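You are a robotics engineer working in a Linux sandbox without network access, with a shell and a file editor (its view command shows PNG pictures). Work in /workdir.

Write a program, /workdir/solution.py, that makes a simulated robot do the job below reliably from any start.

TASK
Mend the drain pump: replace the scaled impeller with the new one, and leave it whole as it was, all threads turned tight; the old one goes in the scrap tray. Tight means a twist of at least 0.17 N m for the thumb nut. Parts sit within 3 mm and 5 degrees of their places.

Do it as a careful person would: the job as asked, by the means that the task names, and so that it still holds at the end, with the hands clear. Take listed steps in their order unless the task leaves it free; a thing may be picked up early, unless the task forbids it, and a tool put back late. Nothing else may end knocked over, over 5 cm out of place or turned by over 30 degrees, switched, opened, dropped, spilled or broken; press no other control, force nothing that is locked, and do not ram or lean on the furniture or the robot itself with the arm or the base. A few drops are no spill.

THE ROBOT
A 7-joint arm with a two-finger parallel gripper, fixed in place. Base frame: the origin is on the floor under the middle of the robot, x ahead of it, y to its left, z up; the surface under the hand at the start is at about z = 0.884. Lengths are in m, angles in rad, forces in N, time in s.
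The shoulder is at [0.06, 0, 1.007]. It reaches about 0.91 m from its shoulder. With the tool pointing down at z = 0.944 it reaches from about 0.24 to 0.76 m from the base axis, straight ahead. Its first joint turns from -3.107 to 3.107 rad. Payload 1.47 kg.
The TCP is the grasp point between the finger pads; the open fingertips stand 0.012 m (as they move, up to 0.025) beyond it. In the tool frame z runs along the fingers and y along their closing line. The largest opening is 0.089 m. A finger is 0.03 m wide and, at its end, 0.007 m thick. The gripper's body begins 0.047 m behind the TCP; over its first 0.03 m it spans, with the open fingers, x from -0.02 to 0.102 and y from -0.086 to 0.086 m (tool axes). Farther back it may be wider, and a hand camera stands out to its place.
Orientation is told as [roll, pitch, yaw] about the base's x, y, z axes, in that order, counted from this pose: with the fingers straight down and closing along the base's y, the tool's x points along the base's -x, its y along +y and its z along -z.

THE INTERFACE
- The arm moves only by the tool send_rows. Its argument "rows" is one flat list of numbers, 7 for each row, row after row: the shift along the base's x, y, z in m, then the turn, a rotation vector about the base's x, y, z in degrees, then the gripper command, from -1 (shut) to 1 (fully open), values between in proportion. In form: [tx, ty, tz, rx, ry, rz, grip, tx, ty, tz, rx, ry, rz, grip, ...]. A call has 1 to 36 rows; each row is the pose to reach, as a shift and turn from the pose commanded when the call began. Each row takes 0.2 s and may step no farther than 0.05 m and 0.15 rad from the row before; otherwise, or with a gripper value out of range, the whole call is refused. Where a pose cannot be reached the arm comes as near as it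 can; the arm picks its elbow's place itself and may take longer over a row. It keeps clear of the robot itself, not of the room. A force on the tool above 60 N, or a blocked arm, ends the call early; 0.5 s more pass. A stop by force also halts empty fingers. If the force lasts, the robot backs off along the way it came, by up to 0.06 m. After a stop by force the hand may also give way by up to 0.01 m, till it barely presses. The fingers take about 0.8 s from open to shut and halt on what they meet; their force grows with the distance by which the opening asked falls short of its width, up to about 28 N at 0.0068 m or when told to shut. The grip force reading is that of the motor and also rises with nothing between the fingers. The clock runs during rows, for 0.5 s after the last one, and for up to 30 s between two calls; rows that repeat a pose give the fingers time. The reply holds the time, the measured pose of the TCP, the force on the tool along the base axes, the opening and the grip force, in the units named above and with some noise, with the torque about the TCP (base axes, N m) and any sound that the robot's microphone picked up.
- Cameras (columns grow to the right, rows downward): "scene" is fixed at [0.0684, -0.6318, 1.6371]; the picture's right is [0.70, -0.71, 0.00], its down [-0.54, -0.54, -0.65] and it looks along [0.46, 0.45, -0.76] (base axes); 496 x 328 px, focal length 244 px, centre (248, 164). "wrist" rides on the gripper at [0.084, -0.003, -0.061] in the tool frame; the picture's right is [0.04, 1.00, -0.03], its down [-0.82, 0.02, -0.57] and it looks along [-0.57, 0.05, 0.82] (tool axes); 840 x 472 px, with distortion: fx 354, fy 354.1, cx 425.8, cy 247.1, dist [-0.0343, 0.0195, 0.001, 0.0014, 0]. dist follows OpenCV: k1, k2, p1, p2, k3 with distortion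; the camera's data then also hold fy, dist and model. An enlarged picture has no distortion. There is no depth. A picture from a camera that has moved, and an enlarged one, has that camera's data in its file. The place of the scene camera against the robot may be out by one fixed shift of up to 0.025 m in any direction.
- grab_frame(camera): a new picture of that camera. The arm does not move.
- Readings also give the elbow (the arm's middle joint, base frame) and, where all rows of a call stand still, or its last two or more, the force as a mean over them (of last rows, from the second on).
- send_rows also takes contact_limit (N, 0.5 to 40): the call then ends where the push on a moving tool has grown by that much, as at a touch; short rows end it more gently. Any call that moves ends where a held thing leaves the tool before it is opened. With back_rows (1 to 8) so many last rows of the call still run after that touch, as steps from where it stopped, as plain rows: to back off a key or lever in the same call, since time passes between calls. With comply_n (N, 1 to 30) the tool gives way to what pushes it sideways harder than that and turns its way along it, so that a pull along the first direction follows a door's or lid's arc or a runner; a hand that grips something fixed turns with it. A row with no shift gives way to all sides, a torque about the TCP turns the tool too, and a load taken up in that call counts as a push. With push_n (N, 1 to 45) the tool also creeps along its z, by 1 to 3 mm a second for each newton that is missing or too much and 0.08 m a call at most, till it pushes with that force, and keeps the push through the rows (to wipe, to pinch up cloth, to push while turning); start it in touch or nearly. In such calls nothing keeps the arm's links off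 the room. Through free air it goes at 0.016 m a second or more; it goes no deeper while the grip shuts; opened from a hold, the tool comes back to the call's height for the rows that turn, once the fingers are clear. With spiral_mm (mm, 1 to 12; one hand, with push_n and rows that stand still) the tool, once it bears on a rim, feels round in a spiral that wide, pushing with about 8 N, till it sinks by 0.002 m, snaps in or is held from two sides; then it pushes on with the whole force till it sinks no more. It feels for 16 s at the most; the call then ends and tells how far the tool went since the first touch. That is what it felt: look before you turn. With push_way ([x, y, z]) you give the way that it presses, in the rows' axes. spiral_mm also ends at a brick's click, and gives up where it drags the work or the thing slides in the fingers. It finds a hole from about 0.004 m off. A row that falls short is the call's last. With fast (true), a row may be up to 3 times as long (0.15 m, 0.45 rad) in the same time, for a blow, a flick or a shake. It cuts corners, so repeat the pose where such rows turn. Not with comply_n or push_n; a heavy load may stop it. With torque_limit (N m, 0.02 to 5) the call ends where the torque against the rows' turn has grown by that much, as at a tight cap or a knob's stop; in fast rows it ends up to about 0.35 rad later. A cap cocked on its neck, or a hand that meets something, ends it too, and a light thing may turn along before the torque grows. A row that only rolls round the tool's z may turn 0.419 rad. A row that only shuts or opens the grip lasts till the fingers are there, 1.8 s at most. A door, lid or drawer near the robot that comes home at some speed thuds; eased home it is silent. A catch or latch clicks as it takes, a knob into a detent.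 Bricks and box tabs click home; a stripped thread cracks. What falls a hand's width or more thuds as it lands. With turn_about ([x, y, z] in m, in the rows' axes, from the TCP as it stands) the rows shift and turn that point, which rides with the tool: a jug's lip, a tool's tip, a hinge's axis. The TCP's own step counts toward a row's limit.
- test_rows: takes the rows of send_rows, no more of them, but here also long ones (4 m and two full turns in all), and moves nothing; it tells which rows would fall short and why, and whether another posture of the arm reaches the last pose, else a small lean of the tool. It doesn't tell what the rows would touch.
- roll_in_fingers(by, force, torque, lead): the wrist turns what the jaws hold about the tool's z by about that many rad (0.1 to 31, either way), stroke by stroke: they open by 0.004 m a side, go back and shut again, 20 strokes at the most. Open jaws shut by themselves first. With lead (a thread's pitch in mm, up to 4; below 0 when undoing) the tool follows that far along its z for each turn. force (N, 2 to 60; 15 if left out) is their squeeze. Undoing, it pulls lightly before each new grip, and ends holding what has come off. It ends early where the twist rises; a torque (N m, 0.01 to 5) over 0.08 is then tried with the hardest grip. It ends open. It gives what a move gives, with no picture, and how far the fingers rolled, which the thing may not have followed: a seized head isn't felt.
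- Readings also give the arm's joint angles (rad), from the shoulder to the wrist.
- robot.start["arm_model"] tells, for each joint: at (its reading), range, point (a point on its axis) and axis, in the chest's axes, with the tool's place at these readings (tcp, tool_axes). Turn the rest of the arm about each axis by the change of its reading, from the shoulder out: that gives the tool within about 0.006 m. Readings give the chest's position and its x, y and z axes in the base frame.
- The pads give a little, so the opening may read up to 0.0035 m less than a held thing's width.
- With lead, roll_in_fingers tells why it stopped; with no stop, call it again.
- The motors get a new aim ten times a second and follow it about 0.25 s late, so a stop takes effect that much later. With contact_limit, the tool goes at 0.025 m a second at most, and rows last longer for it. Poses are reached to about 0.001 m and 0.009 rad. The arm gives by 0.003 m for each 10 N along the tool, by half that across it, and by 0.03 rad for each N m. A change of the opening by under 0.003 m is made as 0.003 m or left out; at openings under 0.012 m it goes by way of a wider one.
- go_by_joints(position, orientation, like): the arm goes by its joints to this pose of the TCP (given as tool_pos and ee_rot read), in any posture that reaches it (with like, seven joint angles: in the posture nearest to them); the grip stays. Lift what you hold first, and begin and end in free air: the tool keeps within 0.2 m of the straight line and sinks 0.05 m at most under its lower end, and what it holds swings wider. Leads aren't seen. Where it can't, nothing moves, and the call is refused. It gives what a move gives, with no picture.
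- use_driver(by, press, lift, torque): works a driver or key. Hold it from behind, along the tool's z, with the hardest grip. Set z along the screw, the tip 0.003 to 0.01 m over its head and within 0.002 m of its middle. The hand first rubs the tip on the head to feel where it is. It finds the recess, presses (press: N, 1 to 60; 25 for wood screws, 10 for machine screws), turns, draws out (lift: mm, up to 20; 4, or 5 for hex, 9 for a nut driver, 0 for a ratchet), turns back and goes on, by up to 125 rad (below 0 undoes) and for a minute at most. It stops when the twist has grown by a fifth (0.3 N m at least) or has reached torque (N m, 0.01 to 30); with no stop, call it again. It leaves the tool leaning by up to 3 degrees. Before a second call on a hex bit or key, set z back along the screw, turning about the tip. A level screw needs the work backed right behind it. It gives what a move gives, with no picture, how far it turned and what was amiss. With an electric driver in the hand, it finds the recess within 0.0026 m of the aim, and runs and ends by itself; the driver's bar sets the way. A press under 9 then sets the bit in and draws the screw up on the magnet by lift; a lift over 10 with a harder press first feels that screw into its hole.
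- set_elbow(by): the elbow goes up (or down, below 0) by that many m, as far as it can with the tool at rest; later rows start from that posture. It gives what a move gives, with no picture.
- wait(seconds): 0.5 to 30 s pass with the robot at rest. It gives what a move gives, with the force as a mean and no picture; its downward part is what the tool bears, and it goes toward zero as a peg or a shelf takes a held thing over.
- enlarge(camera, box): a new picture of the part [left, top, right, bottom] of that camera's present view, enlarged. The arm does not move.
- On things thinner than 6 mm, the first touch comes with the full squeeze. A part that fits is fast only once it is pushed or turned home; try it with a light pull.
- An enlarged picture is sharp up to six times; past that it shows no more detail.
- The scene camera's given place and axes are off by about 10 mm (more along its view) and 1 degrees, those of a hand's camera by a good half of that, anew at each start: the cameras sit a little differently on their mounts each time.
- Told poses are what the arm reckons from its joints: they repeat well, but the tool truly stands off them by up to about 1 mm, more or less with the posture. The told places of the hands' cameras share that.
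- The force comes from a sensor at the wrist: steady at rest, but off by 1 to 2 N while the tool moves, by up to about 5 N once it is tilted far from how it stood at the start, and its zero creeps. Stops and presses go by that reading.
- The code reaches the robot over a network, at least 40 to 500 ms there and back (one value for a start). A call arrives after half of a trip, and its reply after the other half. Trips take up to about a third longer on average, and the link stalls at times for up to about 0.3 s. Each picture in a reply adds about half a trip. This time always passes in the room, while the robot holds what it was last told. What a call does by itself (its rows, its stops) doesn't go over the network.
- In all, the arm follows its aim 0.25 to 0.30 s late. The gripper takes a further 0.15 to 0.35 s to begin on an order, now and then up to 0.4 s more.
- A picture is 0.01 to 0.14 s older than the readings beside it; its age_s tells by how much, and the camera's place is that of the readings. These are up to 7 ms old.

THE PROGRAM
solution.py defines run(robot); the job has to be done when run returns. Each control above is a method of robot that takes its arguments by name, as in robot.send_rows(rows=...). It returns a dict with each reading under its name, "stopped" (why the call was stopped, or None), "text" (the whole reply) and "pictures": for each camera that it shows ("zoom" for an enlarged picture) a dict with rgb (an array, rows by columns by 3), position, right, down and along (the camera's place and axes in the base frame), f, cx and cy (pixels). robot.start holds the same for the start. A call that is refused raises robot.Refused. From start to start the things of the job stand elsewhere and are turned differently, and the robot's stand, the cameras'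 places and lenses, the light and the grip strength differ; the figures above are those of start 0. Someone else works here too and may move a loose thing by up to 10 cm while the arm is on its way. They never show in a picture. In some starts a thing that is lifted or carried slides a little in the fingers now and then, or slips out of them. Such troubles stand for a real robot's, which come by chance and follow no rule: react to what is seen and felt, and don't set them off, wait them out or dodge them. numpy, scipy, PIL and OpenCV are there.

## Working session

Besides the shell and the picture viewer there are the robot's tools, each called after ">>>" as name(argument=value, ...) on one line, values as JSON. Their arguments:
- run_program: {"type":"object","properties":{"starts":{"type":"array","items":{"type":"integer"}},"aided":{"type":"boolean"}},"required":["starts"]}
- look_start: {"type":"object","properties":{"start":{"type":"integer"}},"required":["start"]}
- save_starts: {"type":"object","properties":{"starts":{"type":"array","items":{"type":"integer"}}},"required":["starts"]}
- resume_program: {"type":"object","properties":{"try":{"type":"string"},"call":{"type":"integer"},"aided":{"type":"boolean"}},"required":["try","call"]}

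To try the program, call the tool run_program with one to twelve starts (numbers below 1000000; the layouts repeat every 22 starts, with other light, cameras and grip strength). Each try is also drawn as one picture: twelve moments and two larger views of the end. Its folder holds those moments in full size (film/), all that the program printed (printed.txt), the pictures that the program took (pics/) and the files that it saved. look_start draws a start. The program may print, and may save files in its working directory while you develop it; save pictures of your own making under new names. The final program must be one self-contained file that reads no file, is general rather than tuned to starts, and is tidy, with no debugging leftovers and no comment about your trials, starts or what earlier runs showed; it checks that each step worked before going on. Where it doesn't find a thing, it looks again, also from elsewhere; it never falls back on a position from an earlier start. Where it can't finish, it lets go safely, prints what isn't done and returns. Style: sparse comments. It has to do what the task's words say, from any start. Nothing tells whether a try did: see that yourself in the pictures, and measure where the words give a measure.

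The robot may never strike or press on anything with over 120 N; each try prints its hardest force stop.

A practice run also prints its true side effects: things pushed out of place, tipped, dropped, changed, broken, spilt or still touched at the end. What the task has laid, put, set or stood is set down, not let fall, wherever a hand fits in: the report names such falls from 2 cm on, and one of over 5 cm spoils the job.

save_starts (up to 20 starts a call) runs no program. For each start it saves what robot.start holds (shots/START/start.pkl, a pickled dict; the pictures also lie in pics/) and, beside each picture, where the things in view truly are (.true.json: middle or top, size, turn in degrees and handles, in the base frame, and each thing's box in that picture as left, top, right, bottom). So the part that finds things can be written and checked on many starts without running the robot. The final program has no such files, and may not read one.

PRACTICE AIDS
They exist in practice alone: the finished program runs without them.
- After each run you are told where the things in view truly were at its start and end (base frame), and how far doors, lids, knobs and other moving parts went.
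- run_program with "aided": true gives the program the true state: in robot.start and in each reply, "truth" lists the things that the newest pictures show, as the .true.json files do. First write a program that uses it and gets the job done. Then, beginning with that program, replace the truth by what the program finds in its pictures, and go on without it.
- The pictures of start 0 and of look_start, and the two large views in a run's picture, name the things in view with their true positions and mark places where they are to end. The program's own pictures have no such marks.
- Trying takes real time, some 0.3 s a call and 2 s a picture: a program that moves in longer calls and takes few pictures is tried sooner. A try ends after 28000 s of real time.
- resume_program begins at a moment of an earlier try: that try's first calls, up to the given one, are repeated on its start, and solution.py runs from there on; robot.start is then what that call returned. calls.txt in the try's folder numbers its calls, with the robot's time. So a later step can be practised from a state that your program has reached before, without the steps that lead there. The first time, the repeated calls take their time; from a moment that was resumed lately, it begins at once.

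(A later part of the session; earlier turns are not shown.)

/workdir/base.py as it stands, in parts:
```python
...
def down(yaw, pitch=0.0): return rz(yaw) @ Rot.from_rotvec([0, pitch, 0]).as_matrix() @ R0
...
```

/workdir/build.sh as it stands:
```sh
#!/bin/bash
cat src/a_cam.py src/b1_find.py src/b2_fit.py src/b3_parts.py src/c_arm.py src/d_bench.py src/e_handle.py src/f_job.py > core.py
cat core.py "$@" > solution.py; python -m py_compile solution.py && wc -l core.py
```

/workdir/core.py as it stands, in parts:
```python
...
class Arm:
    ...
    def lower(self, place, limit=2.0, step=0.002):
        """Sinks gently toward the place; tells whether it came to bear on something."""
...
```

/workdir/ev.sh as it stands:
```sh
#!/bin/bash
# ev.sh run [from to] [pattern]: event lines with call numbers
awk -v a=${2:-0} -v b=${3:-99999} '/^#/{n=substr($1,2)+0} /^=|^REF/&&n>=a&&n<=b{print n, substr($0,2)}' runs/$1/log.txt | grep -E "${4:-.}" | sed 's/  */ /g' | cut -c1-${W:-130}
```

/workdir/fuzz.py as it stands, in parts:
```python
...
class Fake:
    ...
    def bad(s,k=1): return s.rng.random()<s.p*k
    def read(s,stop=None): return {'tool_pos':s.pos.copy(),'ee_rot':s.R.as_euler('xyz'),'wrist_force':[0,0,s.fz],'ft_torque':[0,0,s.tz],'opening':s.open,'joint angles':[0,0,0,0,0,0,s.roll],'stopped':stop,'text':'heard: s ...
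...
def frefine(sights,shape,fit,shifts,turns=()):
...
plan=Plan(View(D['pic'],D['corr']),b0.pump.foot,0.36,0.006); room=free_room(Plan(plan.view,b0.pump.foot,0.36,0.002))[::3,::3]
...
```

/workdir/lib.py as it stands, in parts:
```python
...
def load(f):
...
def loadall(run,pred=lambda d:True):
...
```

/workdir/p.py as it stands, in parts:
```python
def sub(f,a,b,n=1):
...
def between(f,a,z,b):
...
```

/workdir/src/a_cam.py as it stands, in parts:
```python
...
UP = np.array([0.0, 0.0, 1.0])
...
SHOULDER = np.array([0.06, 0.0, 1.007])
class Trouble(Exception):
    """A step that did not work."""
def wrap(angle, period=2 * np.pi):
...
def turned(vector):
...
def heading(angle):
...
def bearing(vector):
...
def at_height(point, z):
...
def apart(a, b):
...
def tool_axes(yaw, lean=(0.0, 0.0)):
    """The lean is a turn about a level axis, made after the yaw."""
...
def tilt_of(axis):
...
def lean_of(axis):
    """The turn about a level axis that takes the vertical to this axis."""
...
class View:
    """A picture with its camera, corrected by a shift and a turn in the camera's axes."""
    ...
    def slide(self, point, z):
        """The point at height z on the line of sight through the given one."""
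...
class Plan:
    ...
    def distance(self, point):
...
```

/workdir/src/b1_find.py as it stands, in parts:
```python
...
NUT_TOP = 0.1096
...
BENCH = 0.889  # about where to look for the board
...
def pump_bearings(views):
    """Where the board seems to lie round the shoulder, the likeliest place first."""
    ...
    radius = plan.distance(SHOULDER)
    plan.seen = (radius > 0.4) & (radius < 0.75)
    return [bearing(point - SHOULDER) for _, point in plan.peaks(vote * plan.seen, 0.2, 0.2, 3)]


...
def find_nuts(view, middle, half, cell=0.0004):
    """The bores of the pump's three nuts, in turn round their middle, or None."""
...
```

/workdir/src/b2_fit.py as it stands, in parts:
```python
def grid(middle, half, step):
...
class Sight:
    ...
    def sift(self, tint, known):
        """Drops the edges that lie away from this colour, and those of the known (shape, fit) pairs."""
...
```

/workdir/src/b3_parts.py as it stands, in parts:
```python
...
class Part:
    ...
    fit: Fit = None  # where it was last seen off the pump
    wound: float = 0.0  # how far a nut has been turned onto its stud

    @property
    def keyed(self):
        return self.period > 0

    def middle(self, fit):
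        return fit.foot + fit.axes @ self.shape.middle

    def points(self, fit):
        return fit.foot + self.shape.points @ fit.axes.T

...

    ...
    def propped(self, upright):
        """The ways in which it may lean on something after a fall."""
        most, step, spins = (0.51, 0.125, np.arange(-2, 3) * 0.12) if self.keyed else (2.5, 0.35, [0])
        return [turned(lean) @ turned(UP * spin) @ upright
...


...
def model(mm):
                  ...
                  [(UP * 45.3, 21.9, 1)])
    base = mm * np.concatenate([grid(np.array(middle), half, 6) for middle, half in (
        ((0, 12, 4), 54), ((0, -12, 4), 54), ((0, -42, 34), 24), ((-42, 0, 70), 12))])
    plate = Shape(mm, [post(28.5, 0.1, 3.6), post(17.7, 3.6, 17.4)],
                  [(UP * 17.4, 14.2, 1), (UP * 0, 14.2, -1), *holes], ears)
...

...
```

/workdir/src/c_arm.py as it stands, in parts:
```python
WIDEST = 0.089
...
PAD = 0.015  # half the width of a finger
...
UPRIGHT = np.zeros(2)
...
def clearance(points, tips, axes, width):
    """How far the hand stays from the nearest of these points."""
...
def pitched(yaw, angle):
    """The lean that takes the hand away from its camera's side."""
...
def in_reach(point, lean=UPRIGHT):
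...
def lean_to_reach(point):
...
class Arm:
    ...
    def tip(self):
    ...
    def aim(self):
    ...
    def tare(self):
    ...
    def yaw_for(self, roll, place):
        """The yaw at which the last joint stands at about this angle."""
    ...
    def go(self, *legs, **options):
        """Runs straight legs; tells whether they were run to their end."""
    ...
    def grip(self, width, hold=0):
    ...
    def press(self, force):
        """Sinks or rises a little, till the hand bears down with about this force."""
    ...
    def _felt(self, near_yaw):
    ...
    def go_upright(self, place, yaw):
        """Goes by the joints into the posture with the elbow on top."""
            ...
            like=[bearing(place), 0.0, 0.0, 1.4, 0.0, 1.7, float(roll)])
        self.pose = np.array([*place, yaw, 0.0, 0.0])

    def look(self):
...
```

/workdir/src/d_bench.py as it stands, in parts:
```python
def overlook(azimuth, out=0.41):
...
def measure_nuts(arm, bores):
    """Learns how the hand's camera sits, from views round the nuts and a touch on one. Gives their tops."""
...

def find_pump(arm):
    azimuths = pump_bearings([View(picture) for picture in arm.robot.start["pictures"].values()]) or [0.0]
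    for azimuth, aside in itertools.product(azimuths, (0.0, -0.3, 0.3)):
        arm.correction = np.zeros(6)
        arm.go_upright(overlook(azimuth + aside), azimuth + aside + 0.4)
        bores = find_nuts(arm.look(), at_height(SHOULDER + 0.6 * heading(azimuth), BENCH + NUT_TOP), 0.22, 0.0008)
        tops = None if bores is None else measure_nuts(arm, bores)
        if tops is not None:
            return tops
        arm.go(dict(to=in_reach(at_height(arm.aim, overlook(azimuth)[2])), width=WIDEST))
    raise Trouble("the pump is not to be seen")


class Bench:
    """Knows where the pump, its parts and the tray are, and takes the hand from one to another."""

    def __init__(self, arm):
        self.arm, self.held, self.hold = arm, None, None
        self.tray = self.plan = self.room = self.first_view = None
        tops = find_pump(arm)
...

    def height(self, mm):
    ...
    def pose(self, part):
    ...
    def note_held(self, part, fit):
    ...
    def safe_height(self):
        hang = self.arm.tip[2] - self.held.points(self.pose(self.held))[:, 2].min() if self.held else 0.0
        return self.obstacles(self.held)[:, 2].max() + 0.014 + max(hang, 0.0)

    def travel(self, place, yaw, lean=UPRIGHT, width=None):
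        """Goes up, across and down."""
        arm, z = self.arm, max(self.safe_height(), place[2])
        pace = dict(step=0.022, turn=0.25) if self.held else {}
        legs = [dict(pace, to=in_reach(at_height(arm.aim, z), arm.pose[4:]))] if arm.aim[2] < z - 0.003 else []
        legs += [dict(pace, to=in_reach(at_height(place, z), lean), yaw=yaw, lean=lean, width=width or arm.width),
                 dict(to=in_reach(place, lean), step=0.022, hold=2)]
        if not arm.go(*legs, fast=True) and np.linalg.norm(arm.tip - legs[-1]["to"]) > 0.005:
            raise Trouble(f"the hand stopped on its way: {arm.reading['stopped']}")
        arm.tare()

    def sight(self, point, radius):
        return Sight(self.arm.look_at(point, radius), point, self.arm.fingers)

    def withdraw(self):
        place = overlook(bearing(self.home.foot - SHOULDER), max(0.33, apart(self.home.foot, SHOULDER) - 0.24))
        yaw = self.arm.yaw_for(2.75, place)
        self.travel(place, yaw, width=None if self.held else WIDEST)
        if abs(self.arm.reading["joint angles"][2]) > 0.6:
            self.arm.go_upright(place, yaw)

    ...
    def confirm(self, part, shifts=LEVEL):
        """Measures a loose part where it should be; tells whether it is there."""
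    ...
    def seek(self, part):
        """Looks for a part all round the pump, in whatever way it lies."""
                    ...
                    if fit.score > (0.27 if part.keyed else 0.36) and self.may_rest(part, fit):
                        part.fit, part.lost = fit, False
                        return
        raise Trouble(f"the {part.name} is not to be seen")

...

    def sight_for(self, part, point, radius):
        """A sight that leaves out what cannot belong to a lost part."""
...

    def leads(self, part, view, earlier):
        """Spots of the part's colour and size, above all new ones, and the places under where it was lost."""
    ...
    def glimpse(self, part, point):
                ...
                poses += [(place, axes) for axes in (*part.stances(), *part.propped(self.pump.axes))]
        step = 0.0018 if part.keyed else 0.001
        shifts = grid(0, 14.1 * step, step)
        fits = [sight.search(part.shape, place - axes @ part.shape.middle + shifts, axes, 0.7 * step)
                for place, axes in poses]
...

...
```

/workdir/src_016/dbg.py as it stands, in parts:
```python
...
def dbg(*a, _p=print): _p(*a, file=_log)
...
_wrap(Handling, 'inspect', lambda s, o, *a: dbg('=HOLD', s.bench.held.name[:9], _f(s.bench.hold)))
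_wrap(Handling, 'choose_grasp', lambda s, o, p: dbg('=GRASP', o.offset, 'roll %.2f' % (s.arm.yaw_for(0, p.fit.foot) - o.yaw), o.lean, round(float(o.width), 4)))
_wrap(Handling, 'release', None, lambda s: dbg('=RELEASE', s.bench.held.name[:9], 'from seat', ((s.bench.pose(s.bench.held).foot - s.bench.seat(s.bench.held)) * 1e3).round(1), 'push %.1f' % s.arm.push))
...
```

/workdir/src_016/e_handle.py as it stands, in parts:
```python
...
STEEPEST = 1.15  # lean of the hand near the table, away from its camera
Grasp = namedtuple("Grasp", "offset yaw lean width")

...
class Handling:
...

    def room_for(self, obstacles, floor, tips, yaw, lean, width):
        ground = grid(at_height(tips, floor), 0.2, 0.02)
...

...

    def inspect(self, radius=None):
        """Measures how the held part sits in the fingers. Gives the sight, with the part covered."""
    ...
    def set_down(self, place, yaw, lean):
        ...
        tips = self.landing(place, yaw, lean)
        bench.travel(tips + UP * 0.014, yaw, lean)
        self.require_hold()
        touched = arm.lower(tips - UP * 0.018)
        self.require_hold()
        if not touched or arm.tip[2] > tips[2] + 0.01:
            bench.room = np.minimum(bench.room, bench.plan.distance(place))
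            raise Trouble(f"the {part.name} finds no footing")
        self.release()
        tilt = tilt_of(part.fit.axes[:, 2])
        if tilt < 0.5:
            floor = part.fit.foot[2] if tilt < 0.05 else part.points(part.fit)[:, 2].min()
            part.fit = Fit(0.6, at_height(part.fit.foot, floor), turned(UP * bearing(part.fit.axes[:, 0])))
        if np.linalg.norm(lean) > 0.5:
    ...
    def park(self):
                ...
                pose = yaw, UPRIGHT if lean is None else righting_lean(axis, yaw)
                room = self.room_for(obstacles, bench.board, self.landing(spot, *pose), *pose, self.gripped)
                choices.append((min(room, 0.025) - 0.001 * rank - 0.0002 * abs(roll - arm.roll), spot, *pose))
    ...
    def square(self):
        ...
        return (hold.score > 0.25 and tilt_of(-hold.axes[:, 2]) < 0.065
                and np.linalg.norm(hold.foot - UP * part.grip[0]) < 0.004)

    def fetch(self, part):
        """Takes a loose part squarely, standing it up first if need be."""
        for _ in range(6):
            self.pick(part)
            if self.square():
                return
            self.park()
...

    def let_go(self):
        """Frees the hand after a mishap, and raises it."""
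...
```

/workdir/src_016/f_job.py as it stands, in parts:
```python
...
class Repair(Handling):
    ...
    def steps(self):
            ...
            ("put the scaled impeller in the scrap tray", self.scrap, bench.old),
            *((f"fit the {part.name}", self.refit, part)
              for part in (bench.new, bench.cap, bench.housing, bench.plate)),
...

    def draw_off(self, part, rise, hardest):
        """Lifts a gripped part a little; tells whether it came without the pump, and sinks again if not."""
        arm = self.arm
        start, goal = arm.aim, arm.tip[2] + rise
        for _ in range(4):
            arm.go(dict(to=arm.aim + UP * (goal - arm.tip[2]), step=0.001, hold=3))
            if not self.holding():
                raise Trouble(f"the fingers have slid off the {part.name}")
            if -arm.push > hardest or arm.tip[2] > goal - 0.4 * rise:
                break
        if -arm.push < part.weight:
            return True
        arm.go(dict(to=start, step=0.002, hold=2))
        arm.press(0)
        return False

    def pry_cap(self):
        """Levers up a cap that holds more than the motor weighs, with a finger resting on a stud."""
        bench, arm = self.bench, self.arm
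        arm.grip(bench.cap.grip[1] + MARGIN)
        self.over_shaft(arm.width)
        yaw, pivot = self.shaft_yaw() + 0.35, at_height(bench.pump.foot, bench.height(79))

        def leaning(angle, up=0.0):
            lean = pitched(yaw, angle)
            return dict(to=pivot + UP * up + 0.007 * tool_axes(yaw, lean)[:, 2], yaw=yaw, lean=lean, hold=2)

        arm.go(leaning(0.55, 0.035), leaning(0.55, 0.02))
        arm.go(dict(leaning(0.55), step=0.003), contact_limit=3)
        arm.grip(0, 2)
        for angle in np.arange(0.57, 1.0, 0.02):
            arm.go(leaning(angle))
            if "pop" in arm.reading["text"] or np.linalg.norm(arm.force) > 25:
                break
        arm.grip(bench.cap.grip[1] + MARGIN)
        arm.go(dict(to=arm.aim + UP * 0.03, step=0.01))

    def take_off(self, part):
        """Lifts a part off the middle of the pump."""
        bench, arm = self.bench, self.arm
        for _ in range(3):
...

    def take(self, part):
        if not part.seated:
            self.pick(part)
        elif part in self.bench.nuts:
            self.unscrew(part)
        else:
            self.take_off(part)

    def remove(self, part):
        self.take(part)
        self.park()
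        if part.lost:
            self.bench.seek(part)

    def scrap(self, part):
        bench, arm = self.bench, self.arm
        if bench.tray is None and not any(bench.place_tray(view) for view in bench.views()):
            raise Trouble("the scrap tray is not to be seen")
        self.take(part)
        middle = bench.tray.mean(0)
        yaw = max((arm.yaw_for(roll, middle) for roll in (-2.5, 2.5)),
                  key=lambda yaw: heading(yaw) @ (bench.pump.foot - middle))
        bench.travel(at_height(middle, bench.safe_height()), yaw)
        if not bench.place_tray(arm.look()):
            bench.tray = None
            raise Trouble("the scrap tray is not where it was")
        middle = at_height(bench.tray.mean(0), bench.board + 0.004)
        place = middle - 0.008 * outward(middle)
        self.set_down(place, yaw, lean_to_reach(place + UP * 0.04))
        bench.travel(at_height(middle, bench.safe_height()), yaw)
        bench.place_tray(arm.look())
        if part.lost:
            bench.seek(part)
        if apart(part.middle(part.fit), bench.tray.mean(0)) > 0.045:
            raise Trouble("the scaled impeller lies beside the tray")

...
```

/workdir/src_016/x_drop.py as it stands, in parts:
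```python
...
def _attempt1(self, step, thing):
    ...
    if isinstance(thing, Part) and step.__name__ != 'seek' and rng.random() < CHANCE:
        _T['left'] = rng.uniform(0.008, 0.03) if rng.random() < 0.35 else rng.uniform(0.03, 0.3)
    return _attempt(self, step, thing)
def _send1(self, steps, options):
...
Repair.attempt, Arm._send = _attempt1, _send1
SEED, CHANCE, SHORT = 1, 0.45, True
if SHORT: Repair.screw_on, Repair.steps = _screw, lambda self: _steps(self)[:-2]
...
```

View /workdir/view/a.png

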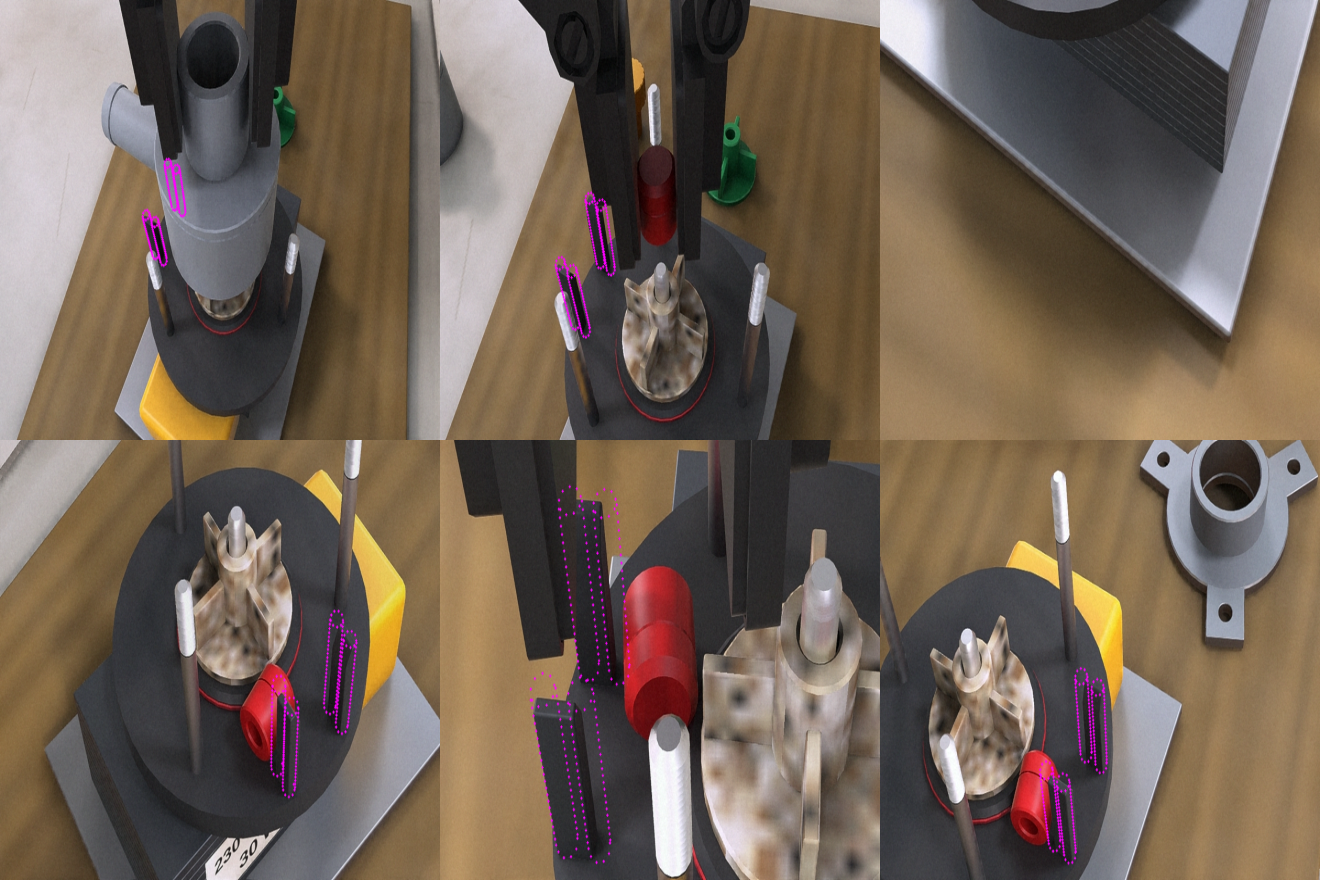

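```bash
cd /workdir && cat > e3.py <<'E'
from p import *
sub('b3_parts.py','(2.5, 0.35, [0])','(2.5, 0.22, [0])')
sub('b3_parts.py','''    base = mm * np.concatenate([grid(np.array(middle), half, 6) for middle, half in (
        ((0, 12, 4), 54), ((0, -12, 4), 54), ((0, -42, 34), 24), ((-42, 0, 70), 12))])
''','''    base = mm * np.concatenate([grid(np.array(middle), half, min(half, 6)) for middle, half in (
        ((0, 12, 4), 54), ((0, -12, 4), 54), ((0, -42, 34), 24), ((-41, 11.5, 68), 2.5), ((-41, -11.5, 68), 2.5))])
''')
# arm posture
sub('c_arm.py','''    @property
    def fingers(self):''','''    @property
    def swivel(self):
        """How far the shoulder has wound itself away from the posture with the elbow on top."""
        joints = self.reading["joint angles"]
        return max(abs(joints[0] - bearing(self.tip - SHOULDER)), abs(joints[2]) / 1.5)

    @property
    def fingers(self):''')
sub('c_arm.py','''        self.pose = np.array([*place, yaw, 0.0, 0.0])
''','''        self.pose, self.free_readings = self._felt(yaw), 1
''')
between('d_bench.py','def find_pump(arm):','class Bench','''def find_pump(arm):
    azimuths = pump_bearings([View(picture) for picture in arm.robot.start["pictures"].values()]) or [0.0]
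    for azimuth, aside in itertools.product(azimuths, (0.0, -0.3, 0.3)):
        arm.correction, arm.white = np.zeros(6), None
        try:
            arm.go_upright(overlook(azimuth + aside), azimuth + aside + 0.4)
        except arm.robot.Refused:
            continue
        view = arm.look()
        arm.white = view.white
        bores = find_nuts(view, at_height(SHOULDER + 0.6 * heading(azimuth), BENCH + NUT_TOP), 0.22, 0.0008)
        tops = None if bores is None else measure_nuts(arm, bores)
        if tops is not None:
            return tops
        arm.go(dict(to=in_reach(at_height(arm.aim, overlook(azimuth)[2])), width=WIDEST))
    raise Trouble("the pump is not to be seen")


''')
sub('b1_find.py','plan.seen = (radius > 0.4) & (radius < 0.75)','plan.seen = (radius > 0.4) & (radius < 0.75) & (plan.points[..., 0] > -0.1)')
between('d_bench.py','    def travel(self','    def sight(self','''    def travel(self, place, yaw, lean=UPRIGHT, width=None):
        """Goes up, across and down. An arm that winds itself up on the way is set right, high over the place."""
        arm, z = self.arm, max(self.safe_height(), place[2])
        pace = dict(step=0.022, turn=0.25) if self.held else {}
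        for again in (False, True):
            legs = [dict(pace, to=in_reach(at_height(arm.aim, z), arm.pose[4:]))] if arm.aim[2] < z - 0.003 else []
            legs += [dict(pace, to=in_reach(at_height(place, z), lean), yaw=yaw, lean=lean, width=width or arm.width),
                     dict(to=in_reach(place, lean), step=0.022, hold=2)]
            arrived = arm.go(*legs, fast=True) or np.linalg.norm(arm.tip - legs[-1]["to"]) < 0.005
            if arrived and (again or arm.swivel < 1.5):
                return arm.tare()
            if again or arm.reading["stopped"]:
                raise Trouble(f"the hand stopped on its way: {arm.reading['stopped']}")
            high = max(z, self.safe_height() + 0.06)
            arm.go(dict(to=in_reach(at_height(arm.aim, high), arm.pose[4:]), step=0.02))
            arm.go_upright(at_height(in_reach(at_height(place, high + 0.04)), high), yaw)

''')
sub('d_bench.py','''        if abs(self.arm.reading["joint angles"][2]) > 0.6:''','''        if self.arm.swivel > 0.4:''')
# seek: a part that has fallen back into its seat
sub('d_bench.py','''                        part.fit, part.lost = fit, False
                        return
''','''                        part.fit, part.lost, part.seated = fit, False, self.on_seat(part, fit)
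                        return
''')
sub('d_bench.py','''    def sight_for(self''','''    def on_seat(self, part, fit):
        """Whether a part that has fallen sits on its pin again."""
        seat = self.seat(part)
        return (apart(fit.foot, seat) < 0.003 and tilt_of(fit.axes[:, 2]) < 0.1
                and fit.foot[2] - seat[2] < (0.011 if part in self.nuts else 0.004))

    def sight_for(self''')
# handling
sub('e_handle.py','Grasp = namedtuple("Grasp", "offset yaw lean width")','Grasp = namedtuple("Grasp", "offset yaw lean width gap cost")')
between('e_handle.py','    def room_for(','    def inspect(','''    def draw_off(self, part, rise, hardest):
        """Lifts a gripped part a little; tells whether it came without the pump, and sinks again if not."""
        arm = self.arm
        start, goal = arm.aim, arm.tip[2] + rise
        for _ in range(4):
            arm.go(dict(to=arm.aim + UP * (goal - arm.tip[2]), step=0.001, hold=3))
            if not self.holding():
                raise Trouble(f"the fingers have slid off the {part.name}")
            if -arm.push > hardest or arm.tip[2] > goal - 0.4 * rise:
                break
        if -arm.push < part.weight:
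            return True
        arm.go(dict(to=start, step=0.002, hold=2))
        arm.press(0)
        return False

    def room_for(self, obstacles, tips, yaw, lean, gap):
        ground = grid(at_height(tips, self.bench.board), 0.2, 0.02)
        ground = ground[np.linalg.norm(ground - tips, axis=1) > 0.06]
        return clearance(np.concatenate([obstacles, ground]), tips, tool_axes(yaw, lean), gap)

    def holds(self, part):
        """The ways to take a loose part: the tips' place from its foot, yaw, lean, its width, and play on the pads."""
        arm, fit = self.arm, part.fit
        axis, tilt = fit.axes[:, 2], tilt_of(fit.axes[:, 2])
        yaws = [arm.yaw_for(roll, fit.foot) for roll in np.arange(-2.5, 2.6, 0.25)]
        if tilt < 0.7:
            offset = axis * part.grip[0]
            if part.keyed:
                yaws = [bearing(fit.axes[:, 0]) + side * 2 * np.pi / 3 for side in (-1, 1)]
            leans = [lean_of(axis), lean_to_reach(fit.foot + offset + UP * 0.025),
                     pitched(bearing(fit.foot - self.bench.pump.foot), 0.35)]
            for yaw, lean in itertools.product(yaws + [bearing(axis), bearing(-axis)] * (tilt > 0.06), leans):
                axes = tool_axes(yaw, lean)
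                if abs(axes[:, 1] @ axis) < 0.06:
                    yield offset + UP * 0.7 * PAD * abs(axes[:, 0] @ axis), yaw, lean, part.grip[1], (-0.01, 0.01)
            return
        if tilt < 2.9:
            yaws = [bearing(axis), bearing(-axis)]
        floor = part.points(fit)[:, 2].min() - fit.foot[2]
        for yaw, pitch in itertools.product(yaws, (0.0, -0.18, -0.36, 0.3)):
            across, _, along = tool_axes(yaw, pitched(yaw, pitch)).T
            offset = axis * part.side_grip[0] + 0.007 * across + 0.0045 * along
            if offset[2] - PAD * abs(across[2]) > floor + 0.001:
                yield offset, yaw, pitched(yaw, pitch), part.side_grip[1], (-0.018, 0.005)
        if abs(tilt - np.pi / 2) < 0.4:
            for yaw, pitch in itertools.product(bearing(axis) + np.array([-0.5, 0.5]) * np.pi, (0.0, 0.2)):
                yield (fit.axes @ part.shape.middle - 0.003 * UP, yaw, pitched(yaw, pitch), 2 * part.shape.middle[2],
                       (-0.012, 0.012))

    def grasps(self, part):
        """Each hold as it is and, for tight corners, with the edge of the pads or a narrow gap."""
        level = self.arm.yaw_for(0, part.fit.foot)
        for offset, yaw, lean, width, play in self.holds(part):
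            axis = tool_axes(yaw, lean).T @ part.fit.axes[:, 2]
            righting, roll = righting_lean(axis, 0.0), wrap(yaw - level)
            left = 3.0 if righting is None else tilt_of(tool_axes(0.0, righting) @ axis) + 0.3 * np.hypot(*righting)
            tips = part.fit.foot + offset
            cost = (0.2 * left - 0.02 * abs(roll) + 5 * (abs(roll) > 2.8)
                    + 200 * apart(in_reach(tips + UP * 0.02, lean), tips)
                    + 0.5 * sum(abs(wrap(yaw - tried)) < 0.3 for tried in part.tried))
            for shift, gap in itertools.product((0, *play), (MARGIN, 0.005)):
                yield Grasp(offset - shift * heading(yaw), level + roll, lean, width, width + gap,
                            cost + 0.45 * (shift != 0) + 0.3 * (gap < MARGIN))

    def choose_grasp(self, part):
        """The best grasp, and the room that it leaves round the hand."""
        obstacles = self.bench.obstacles(part)
        obstacles = obstacles[np.linalg.norm(obstacles - part.fit.foot, axis=1) < 0.22]
        choices = [(grasp, self.room_for(obstacles, part.fit.foot + grasp.offset, grasp.yaw, grasp.lean, grasp.gap))
                   for grasp in self.grasps(part)]
        return max(choices, key=lambda choice: 100 * min(choice[1], 0.006) + 3 * min(choice[1], 0.04) - choice[0].cost)

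    def pick(self, part):
        """Lifts a loose part, however it lies."""
        bench, arm = self.bench, self.arm
        grasp, _ = self.choose_grasp(part)
        over = part.points(part.fit)[:, 2].max()
        stop = max(over + 0.022, bench.height(115) * (apart(part.fit.foot, bench.pump.foot) < 0.08))
        bench.travel(at_height(part.fit.foot + grasp.offset, stop), grasp.yaw, grasp.lean, grasp.gap)
        if not bench.confirm(part):
            raise Trouble(f"the {part.name} is not where it was")
        tips = part.fit.foot + grasp.offset
        if stop < over + 0.023:
            arm.go(dict(to=at_height(tips, over + 0.005), hold=1))
        else:
            arm.go(dict(to=in_reach(at_height(tips, stop), grasp.lean), hold=1))
        part.lost, part.tried = True, (*part.tried, grasp.yaw)
        self.close_on(part, tips, grasp.width)
        tips = arm.tip
        if not self.draw_off(part, 0.004, part.weight):
            raise Trouble(f"the {part.name} is caught on something")
        part.lost, part.tried = False, ()
        bench.note_held(part, part.fit._replace(foot=part.fit.foot + arm.tip - tips))
        arm.go(dict(to=in_reach(tips + UP * 0.03, grasp.lean), step=0.008, hold=2))
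        self.inspect()

''')
sub('e_handle.py','room = self.room_for(obstacles, bench.board, self.landing(spot, *pose), *pose, self.gripped)','room = self.room_for(obstacles, self.landing(spot, *pose), *pose, self.gripped + MARGIN)')
sub('b3_parts.py','''    wound: float''','''    tried: tuple = ()  # yaws at which the hand has failed to get it
    wound: float''')
between('f_job.py','    def draw_off(','    def pry_cap(','')
sub('dbg.py',"dbg('=GRASP', o.offset, 'roll %.2f' % (s.arm.yaw_for(0, p.fit.foot) - o.yaw), o.lean, round(float(o.width), 4))","dbg('=GRASP', o[0].offset, 'roll %.2f' % (s.arm.yaw_for(0, p.fit.foot) - o[0].yaw), o[0].lean, 'w %.1f gap %.1f cost %.2f room %.1f' % (1e3 * o[0].width, 1e3 * o[0].gap, o[0].cost, 1e3 * o[1]))")
E
python e3.py && ./build.sh && cat fuzz.py
```

```text
1691 core.py
"""Dry run of the control flow on a fake robot with random mishaps; finds Python errors and refused rows."""
import sys, io, contextlib, traceback, collections, core
from vt import *
from scipy.spatial.transform import Rotation as Ro
D=[d for d in loadall('014_start39',lambda d:d['tag']=='survey')][-1]
def who():
    f=sys._getframe(1); out=[]
    while f: out.append(f.f_code.co_name); f=f.f_back
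    return out
class Fake:
    class Refused(Exception): pass
    def __init__(s,rng,p):
        s.rng,s.p=rng,p; r=D['reading']; s.pos=np.array(r['tool_pos']); s.R=Ro.from_euler('xyz',r['ee_rot']); s.roll=r['joint angles'][6]; s.open=.089; s.n=0; s.rep=None; s.tz=0;s.fz=0
        s.start=dict(s.read(),pictures=dict(wrist=D['pic']))
    def bad(s,k=1): return s.rng.random()<s.p*k
    def read(s,stop=None): return {'tool_pos':s.pos.copy(),'ee_rot':s.R.as_euler('xyz'),'wrist_force':[0,0,s.fz],'ft_torque':[0,0,s.tz],'opening':s.open,'joint angles':[0,0,0,0,0,0,s.roll],'stopped':stop,'text':'heard: snap'*('snap_home' in who())}
    def send_rows(s,rows,**o):
        s.n+=1; rows=np.array(rows).reshape(-1,7); assert 1<=len(rows)<=36 and np.isfinite(rows).all(); w=who()
        k=3 if o.get('fast') else 1; p0,R0=s.pos,s.R; stop='stop' if s.bad(.1) else None
        for r in rows[:s.rng.integers(len(rows))+1 if stop else None]:
            p=p0+r[:3]; R=Ro.from_rotvec(r[3:6],degrees=True)*R0; dr=(R*s.R.inv()).as_rotvec()
            assert np.linalg.norm(p-s.pos)<=.05*k and np.linalg.norm(dr)<=.15*k,('row too long',np.linalg.norm(p-s.pos),np.linalg.norm(dr))
            s.roll+=-dr[2]+wrap(bearing(p-SHOULDER)-bearing(s.pos-SHOULDER)); s.pos,s.R=p,R
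        if abs(s.roll)>3.05: ROLLS[' '.join(x for x in w[3:7] if x[0]!='<')]+=1
        s.open=(r[6]+1)/2*.089; g=s.rep.gripped if s.rep else 0
        if 'slide_pump' in w: g=.017
        if s.open<g and not s.bad(.3): s.open=g
        s.fz=0; s.tz=0
        if 'draw_off' in w and 'press' not in w and (s.bad(3) != ('screw_on' in w and 'unscrew' not in w)): s.fz=-5
        if 'wrench' in w and 'tighten' in w and abs(dr[2])>.01 and 'travel' not in w: s.tz=s.rng.random()*.5
        return s.read(stop)
    def go_by_joints(s,position,orientation,like): s.pos=np.array(position); s.R=Ro.from_euler('xyz',orientation); s.roll=like[6]; return s.read()
    def grab_frame(s,camera): return dict(pictures=dict(wrist=D['pic']))
    def enlarge(s,camera,box):
        assert 0<=box[0]<box[2]<=840 and 0<=box[1]<box[3]<=472,box
        a=s.rep.arm if s.rep else None
        if a is None: return dict(pictures=dict(zoom=D['pic']))
        r,d,l=(a.axes@a.camera_axes).T
        return dict(pictures=dict(zoom=dict(D['pic'],position=a.tip+a.axes@a.camera_place,right=r,down=d,along=l)))
ROLLS=collections.Counter()
class FS(Sight):
    def __init__(s,view,middle,covers=()): s.view=view; s.hidden=np.zeros((472,840),np.uint8); s.pixel=.0003
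    def search(s,shape,feet,axes,width=0): return Fit(R.rng.random()*(1 if R.tumble else 0)+1-tilt_of(axes[:,2]),feet.mean(0),axes)
def frefine(sights,shape,fit,shifts,turns=()):
    w=who(); b=R.rep and R.rep.bench; R.tumble=R.bad(5)
    if 'place_pump' in w: fit=b.pump
    if 'inspect' in w and not R.bad(2): fit=b.pose(b.held)
    if 'confirm' in w: fit=sys._getframe(1).f_locals['fit']
    return fit._replace(score=.1 if R.bad() else .65)
core.Sight=FS; core.refine=frefine
b0=bench_of(D); shift=np.zeros(3)
core.find_pump=lambda arm:np.array([b0.seat(n)+UP*26.3*b0.mm for n in b0.nuts])+shift
plan=Plan(View(D['pic'],D['corr']),b0.pump.foot,0.36,0.006); room=free_room(Plan(plan.view,b0.pump.foot,0.36,0.002))[::3,::3]
def fsurvey(s): s.withdraw(); s.plan,s.room,s.tray=plan,room,b0.tray
Bench.survey=fsurvey
Bench.leads=lambda s,part,view:[at_height(part.middle(part.fit) if part.fit else s.pump.foot+[-.1,0,0],s.board+part.shape.middle[2])+at_height(R.rng.normal(size=3)*.01,0)]
core.find_tray=lambda v,b:None if R.bad() else b0.tray
def flower(s,place,limit=2,step=.002):
    w=who()[1]; up={'set_down':.018,'insert':.002,'snap_home':.004}.get(w,0)
    if R.bad(2): up+=R.rng.random()*.02
    s.go(dict(to=place+UP*up,step=step,hold=1),contact_limit=limit); return up>0
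Arm.lower=flower
init=Repair.__init__
def finit(s,b): init(s,b); R.rep=s
Repair.__init__=finit
res=collections.Counter(); errs={}
for seed in range(int(sys.argv[1])):
    R=Fake(np.random.default_rng(seed),[0,.01,.03,.06][seed%4]); R.tumble=False; shift=outward(b0.pump.foot)*R.rng.random()*.08
    out=io.StringIO()
    try:
        with contextlib.redirect_stdout(out): core.run(R)
        last=[l for l in out.getvalue().split('\n') if l and not l.startswith('Trying')]
        res[(R.p,last[0].split('. Not')[0])]+=1
        if seed==0: print(R.n,'calls',out.getvalue()[:200])
    except Exception as e: errs[traceback.format_exc().split('\n')[-2][:40]]=''.join(traceback.format_tb(e.__traceback__)[-5:])+repr(e)
for k in sorted(res): print(k,res[k])
print(ROLLS.most_common(5))
for e in errs.values(): print(e)
```

```bash
cd /workdir && grep -h -o "stopped in row [0-9]*: [a-z ]*" runs/016*/log.txt | sed 's/row [0-9]*//' | sort | uniq -c; cat > e4.py <<'E'
from p import *
between('d_bench.py','    def travel(self','    def sight(self','''    def travel(self, place, yaw, lean=UPRIGHT, width=None):
        """Goes up and across, and feels its way down. An arm that has wound itself up is set right on the way."""
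        arm, safe = self.arm, self.safe_height()
        z, pace = max(safe, place[2]), dict(step=0.022, turn=0.25) if self.held else {}
        up = [dict(pace, to=in_reach(at_height(arm.aim, z), arm.pose[4:]))] if arm.aim[2] < z - 0.003 else []
        across = [dict(pace, to=in_reach(at_height(place, z), lean), yaw=yaw, lean=lean, width=width or arm.width),
                  dict(to=in_reach(at_height(place, max(place[2], safe - 0.01)), lean), hold=2)]
        if not self.get_to(*up, *across, fast=True) or arm.swivel > 1.5:
            high = max(z, safe + 0.06)
            arm.go(dict(to=in_reach(at_height(arm.aim, high), arm.pose[4:]), step=0.02))
            arm.go_upright(at_height(in_reach(at_height(place, high + 0.04)), high), yaw)
            self.get_to(*across)
        if place[2] < safe - 0.01:
            self.get_to(dict(to=in_reach(place, lean), step=0.005, hold=2), contact_limit=8)
        if np.linalg.norm(arm.tip - in_reach(place, lean)) > 0.008:
            raise Trouble("the hand does not get to its place")
        arm.tare()

    def get_to(self, *legs, **options):
        arrived = self.arm.go(*legs, **options) or np.linalg.norm(self.arm.tip - legs[-1]["to"]) < 0.005
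        stop = self.arm.reading["stopped"]
        if stop and "left the tool" not in stop and "fast" in options:
            self.headroom = 0.05
        if stop:
            raise Trouble(f"the hand was stopped on its way ({stop})")
        return arrived

''')
sub('d_bench.py','.max() + 0.014 + max(hang, 0.0)','.max() + self.headroom + max(hang, 0.0)')
sub('d_bench.py','self.arm, self.held, self.hold = arm, None, None','self.arm, self.held, self.hold, self.headroom = arm, None, None, 0.014')
between('e_handle.py','        stop = max(over','        self.close_on(part, tips, grasp.width)','''        if apart(part.fit.foot, bench.pump.foot) < 0.08:
            over = max(over, bench.height(107))
        part.tried += (grasp.yaw,)
        bench.travel(at_height(part.fit.foot + grasp.offset, over + 0.022), grasp.yaw, grasp.lean, grasp.gap)
        if not bench.confirm(part):
            raise Trouble(f"the {part.name} is not where it was")
        tips, part.lost = part.fit.foot + grasp.offset, True
        arm.go(dict(to=at_height(tips, over + 0.005), hold=1))
''')
sub('e_handle.py','''        bench.travel(tips + UP * 0.014, yaw, lean)
        self.require_hold()
        touched = arm.lower(tips - UP * 0.018)
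        self.require_hold()
        if not touched or arm.tip[2] > tips[2] + 0.01:
            bench.room = np.minimum(bench.room, bench.plan.distance(place))
''','''        bench.room = np.minimum(bench.room, bench.plan.distance(place))
        bench.travel(tips + UP * 0.014, yaw, lean)
        self.require_hold()
        touched = arm.lower(tips - UP * 0.018)
        self.require_hold()
        if not touched or arm.tip[2] > tips[2] + 0.01:
''')
sub('e_handle.py','''        bench.room = np.minimum(bench.room, bench.plan.distance(place))
        bench.travel(tips''','''        room, bench.room = bench.room, np.minimum(bench.room, bench.plan.distance(place))
        bench.travel(tips''')
sub('e_handle.py','''finds no footing")
        self.release()
''','''finds no footing")
        bench.room = room
        self.release()
''')
between('e_handle.py','    def fetch(','    def let_go(','')
between('f_job.py','    def take(self','    def scrap(','''    def take(self, part):
        if part.lost:
            self.bench.seek(part)
        if not part.seated:
            self.pick(part)
        elif part in self.bench.nuts:
            self.unscrew(part)
        else:
            self.take_off(part)

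    def fetch(self, part):
        """Takes a loose part squarely, standing it up first if need be."""
        for _ in range(6):
            self.take(part)
            if self.square():
                return
            self.park()
        raise Trouble(f"the {part.name} cannot be taken squarely")

    def remove(self, part):
        """Sets a part aside. One that has fallen into a tight corner is left there till the motor is bare."""
        if part.lost:
            self.bench.seek(part)
        if part.seated or part.keyed or not self.bench.old.seated or self.choose_grasp(part)[1] > 0.0005:
            self.take(part)
            self.park()
        if part.lost:
            self.bench.seek(part)

    def clear_motor(self, parts):
        for part in parts:
            if part.seated or apart(part.fit.foot, self.bench.pump.foot) < 0.07:
                self.remove(part)

''')
sub('f_job.py','''            *((f"fit the''','''            ("clear the motor of loose parts", self.clear_motor, (*bench.nuts, bench.cap)),
            *((f"fit the''')
sub('f_job.py','''                self.pick(part)
                self.park()
        self.slide_pump(goal)''','''                self.take(part)
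                self.park()
        self.slide_pump(goal)''')
E
python e4.py && ./build.sh && python - <<'E'
s=open('fuzz.py').read()
s=s.replace("'joint angles':[0,0,0,0,0,0,s.roll]","'joint angles':[bearing(s.pos-SHOULDER)+2*s.bad(),0,0,0,0,0,s.roll]")
s=s.replace("Bench.leads=lambda s,part,view:","Bench.leads=lambda s,part,view,earlier:")
s=s.replace("def frefine(","    def sift(s,tint,known): return s\nPart.propped=lambda s,a:[turned([0.3,0.2,0])@a]\ndef frefine(")
s=s.replace("('screw_on' in w and 'unscrew' not in w)","(w[w.index('draw_off')+1]=='screw_on')")
open('fuzz.py','w').write(s)
E
time python fuzz.py 24
```

```text
      3 stopped in : the force on the
     62 stopped in : the force on the tool changed by as much as was asked
      1 stopped in : the force on the tool passed its
     20 stopped in : the force on the tool passed its limit at 
      6 stopped in : the held thing left the tool
1712 core.py
375 calls The pump is mended.

(0, 'The pump is mended.') 6
(0.01, 'The pump is mended.') 6
(0.03, 'The pump is mended.') 6
(0.06, 'The pump is mended.') 6
[('go press refit attempt', 21), ('go get_to travel withdraw', 7), ('go get_to travel insert', 6), ('go line_up insert refit', 3), ('go flower insert refit', 3)]
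real	1m16.253s
user	1m16.353s
sys	0m0.062s
```

```bash
cd /workdir && ./ev.sh 016_start59 0 2000 "HOLD (pump|clamp)" | head -8; cat > t_leads.py <<'E'
from vt import *
import glob,collections
rng=np.random.default_rng(0); R=collections.defaultdict(list)
for r in sorted(glob.glob('runs/01[56]*')):
    ds=loadall(r[5:],lambda d:d['tag']=='survey')
    if len(ds)<6: continue
    white=View(load(sorted(glob.glob(r+'/v*.pkl'))[0])['pic']).white
    first=View(ds[0]['pic'],ds[0]['corr'],white)
    for d in ds[4:16:4]:
        v=View(d['pic'],d['corr'],white)
        for k in range(8):
            b=bench_of(d); p=b.parts[k]
            if p.seated or p.lost or (k==3 and '015' in r): continue
            if '015' in r: b.plate.lost=True
            true=p.middle(p.fit); p.lost=True; p.fit=p.fit._replace(foot=p.fit.foot+0.1*heading(rng.random()*7))
            L=b.leads(p,v,first); e=[apart(v.slide(true,l[2]),l) for l in L]
            ok=[i for i,x in enumerate(e) if x<(0.022 if p.keyed else 0.012)]
            R[p.name].append('%d'%ok[0] if ok else '[%s:%s %d]'%(r[5:8]+r[-2:],d['f'][-8:-4],1e3*min(e)))
for k,v in R.items(): print(k,''.join(v))
E
python t_leads.py
```

```text
256 HOLD clamp pla 0.58 [-0.1 0.2 7.9] y-60.1 t179.8
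277 HOLD clamp pla 0.60 [-0.4 0.1 8.6] y-60.1 t179.4
295 HOLD pump hous 0.56 [-0.4 0.4 45.3] y-59.4 t179.6
417 HOLD pump hous 0.64 [-0.7 -0.3 44.3] y-60.1 t179.5
419 HOLD pump hous 0.58 [-0.3 -0.0 43.7] y-59.8 t179.8
461 HOLD clamp pla 0.58 [-0.3 0.3 8.2] y60.2 t179.3
463 HOLD clamp pla 0.59 [-0.1 -0.1 8.2] y60.2 t179.4
thumb nut 00000000000000000000000000000000000100000000000000000000000000000000000000000000000000010010000000000
new impeller 00000000000000000000000
pump housing 000[01547:0269 23]00000[01659:0305 23][01659:0410 23]
shaft cap 0000000
scaled impeller 000000000000000
clamp plate 00000000
```

```bash
cd /workdir && cat > e5.py <<'E'
from p import *
sub('d_bench.py','''        step = 0.0018 if part.keyed else 0.001
        shifts = grid(0, 14.1 * step, step)
''','''        half, step = (0.033, 0.0018) if part.keyed else (0.015, 0.001)
        shifts = grid(0, half, step)
''')
sub('e_handle.py','''                and np.linalg.norm(hold.foot - UP * part.grip[0]) < 0.004)''','''                and np.linalg.norm(hold.foot - UP * part.grip[0]) < 0.004
                and (not part.keyed or abs(abs(bearing(hold.axes[:, 0])) - np.pi / 3) < 0.3))''')
sub('x_drop.py','''        _T['left'] = rng.uniform(0.008, 0.03) if rng.random() < 0.35 else rng.uniform(0.03, 0.3)
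''','''        _T['left'] = rng.uniform(0.006, 0.03) if rng.random() < 0.75 else rng.uniform(0.03, 0.2)
    if step.__name__ in ('refit', '_screw') and not thing.seated and not thing.lost and rng.random() < (0.9 if thing.keyed else 0.3):
        thing.fit = thing.fit._replace(foot=thing.fit.foot + 0.08 * heading(rng.random() * 7)); thing.lost = True; dbg('=DROP (moved)', thing.name)
''')
sub('x_drop.py','1, 0.45, True','2, 0.35, True')
E
python e5.py && ./build.sh src/dbg.py && python fuzz2.py 4 | tail -8
```

```text
1713 core.py
  File "/workdir/solution.py", line 1758, in wrapped
    out = plain(self, *a, **k)
  File "/workdir/solution.py", line 1336, in attempt
    return step(thing)
  File "/workdir/solution.py", line 970, in seek
    for point in self.leads(part, view, self.first_view if part.fit and not rank else None):
                 ~~~~~~~~~~^^^^^^^^^^^^^^^^^^^^^^^^^^^^^^^^^^^^^^^^^^^^^^^^^^^^^^^^^^^^^^^^
TypeError('<lambda>() takes 3 positional arguments but 4 were given')
```

```bash
cd /workdir && python - <<'E'
s=open('fuzz2.py').read()
s=s.replace("'joint angles':[0,0,0,0,0,0,s.roll]","'joint angles':[bearing(s.pos-SHOULDER)+2*s.bad(),0,0,0,0,0,s.roll]")
s=s.replace("Bench.leads=lambda s,part,view:","Bench.leads=lambda s,part,view,earlier:")
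s=s.replace("def frefine(","    def sift(s,tint,known): return s\nPart.propped=lambda s,a:[turned([0.3,0.2,0])@a]\ndef frefine(")
s=s.replace("('screw_on' in w and 'unscrew' not in w)","(w[w.index('draw_off')+1]=='screw_on')")
open('fuzz2.py','w').write(s)
E
python fuzz2.py 4 | tail -8
```

```text
375 calls The pump is mended.
done

(0, 'The pump is mended.') 1
(0.01, 'The pump is mended.') 1
(0.03, 'The pump is mended.') 1
(0.06, 'The pump is mended.') 1
[]
```

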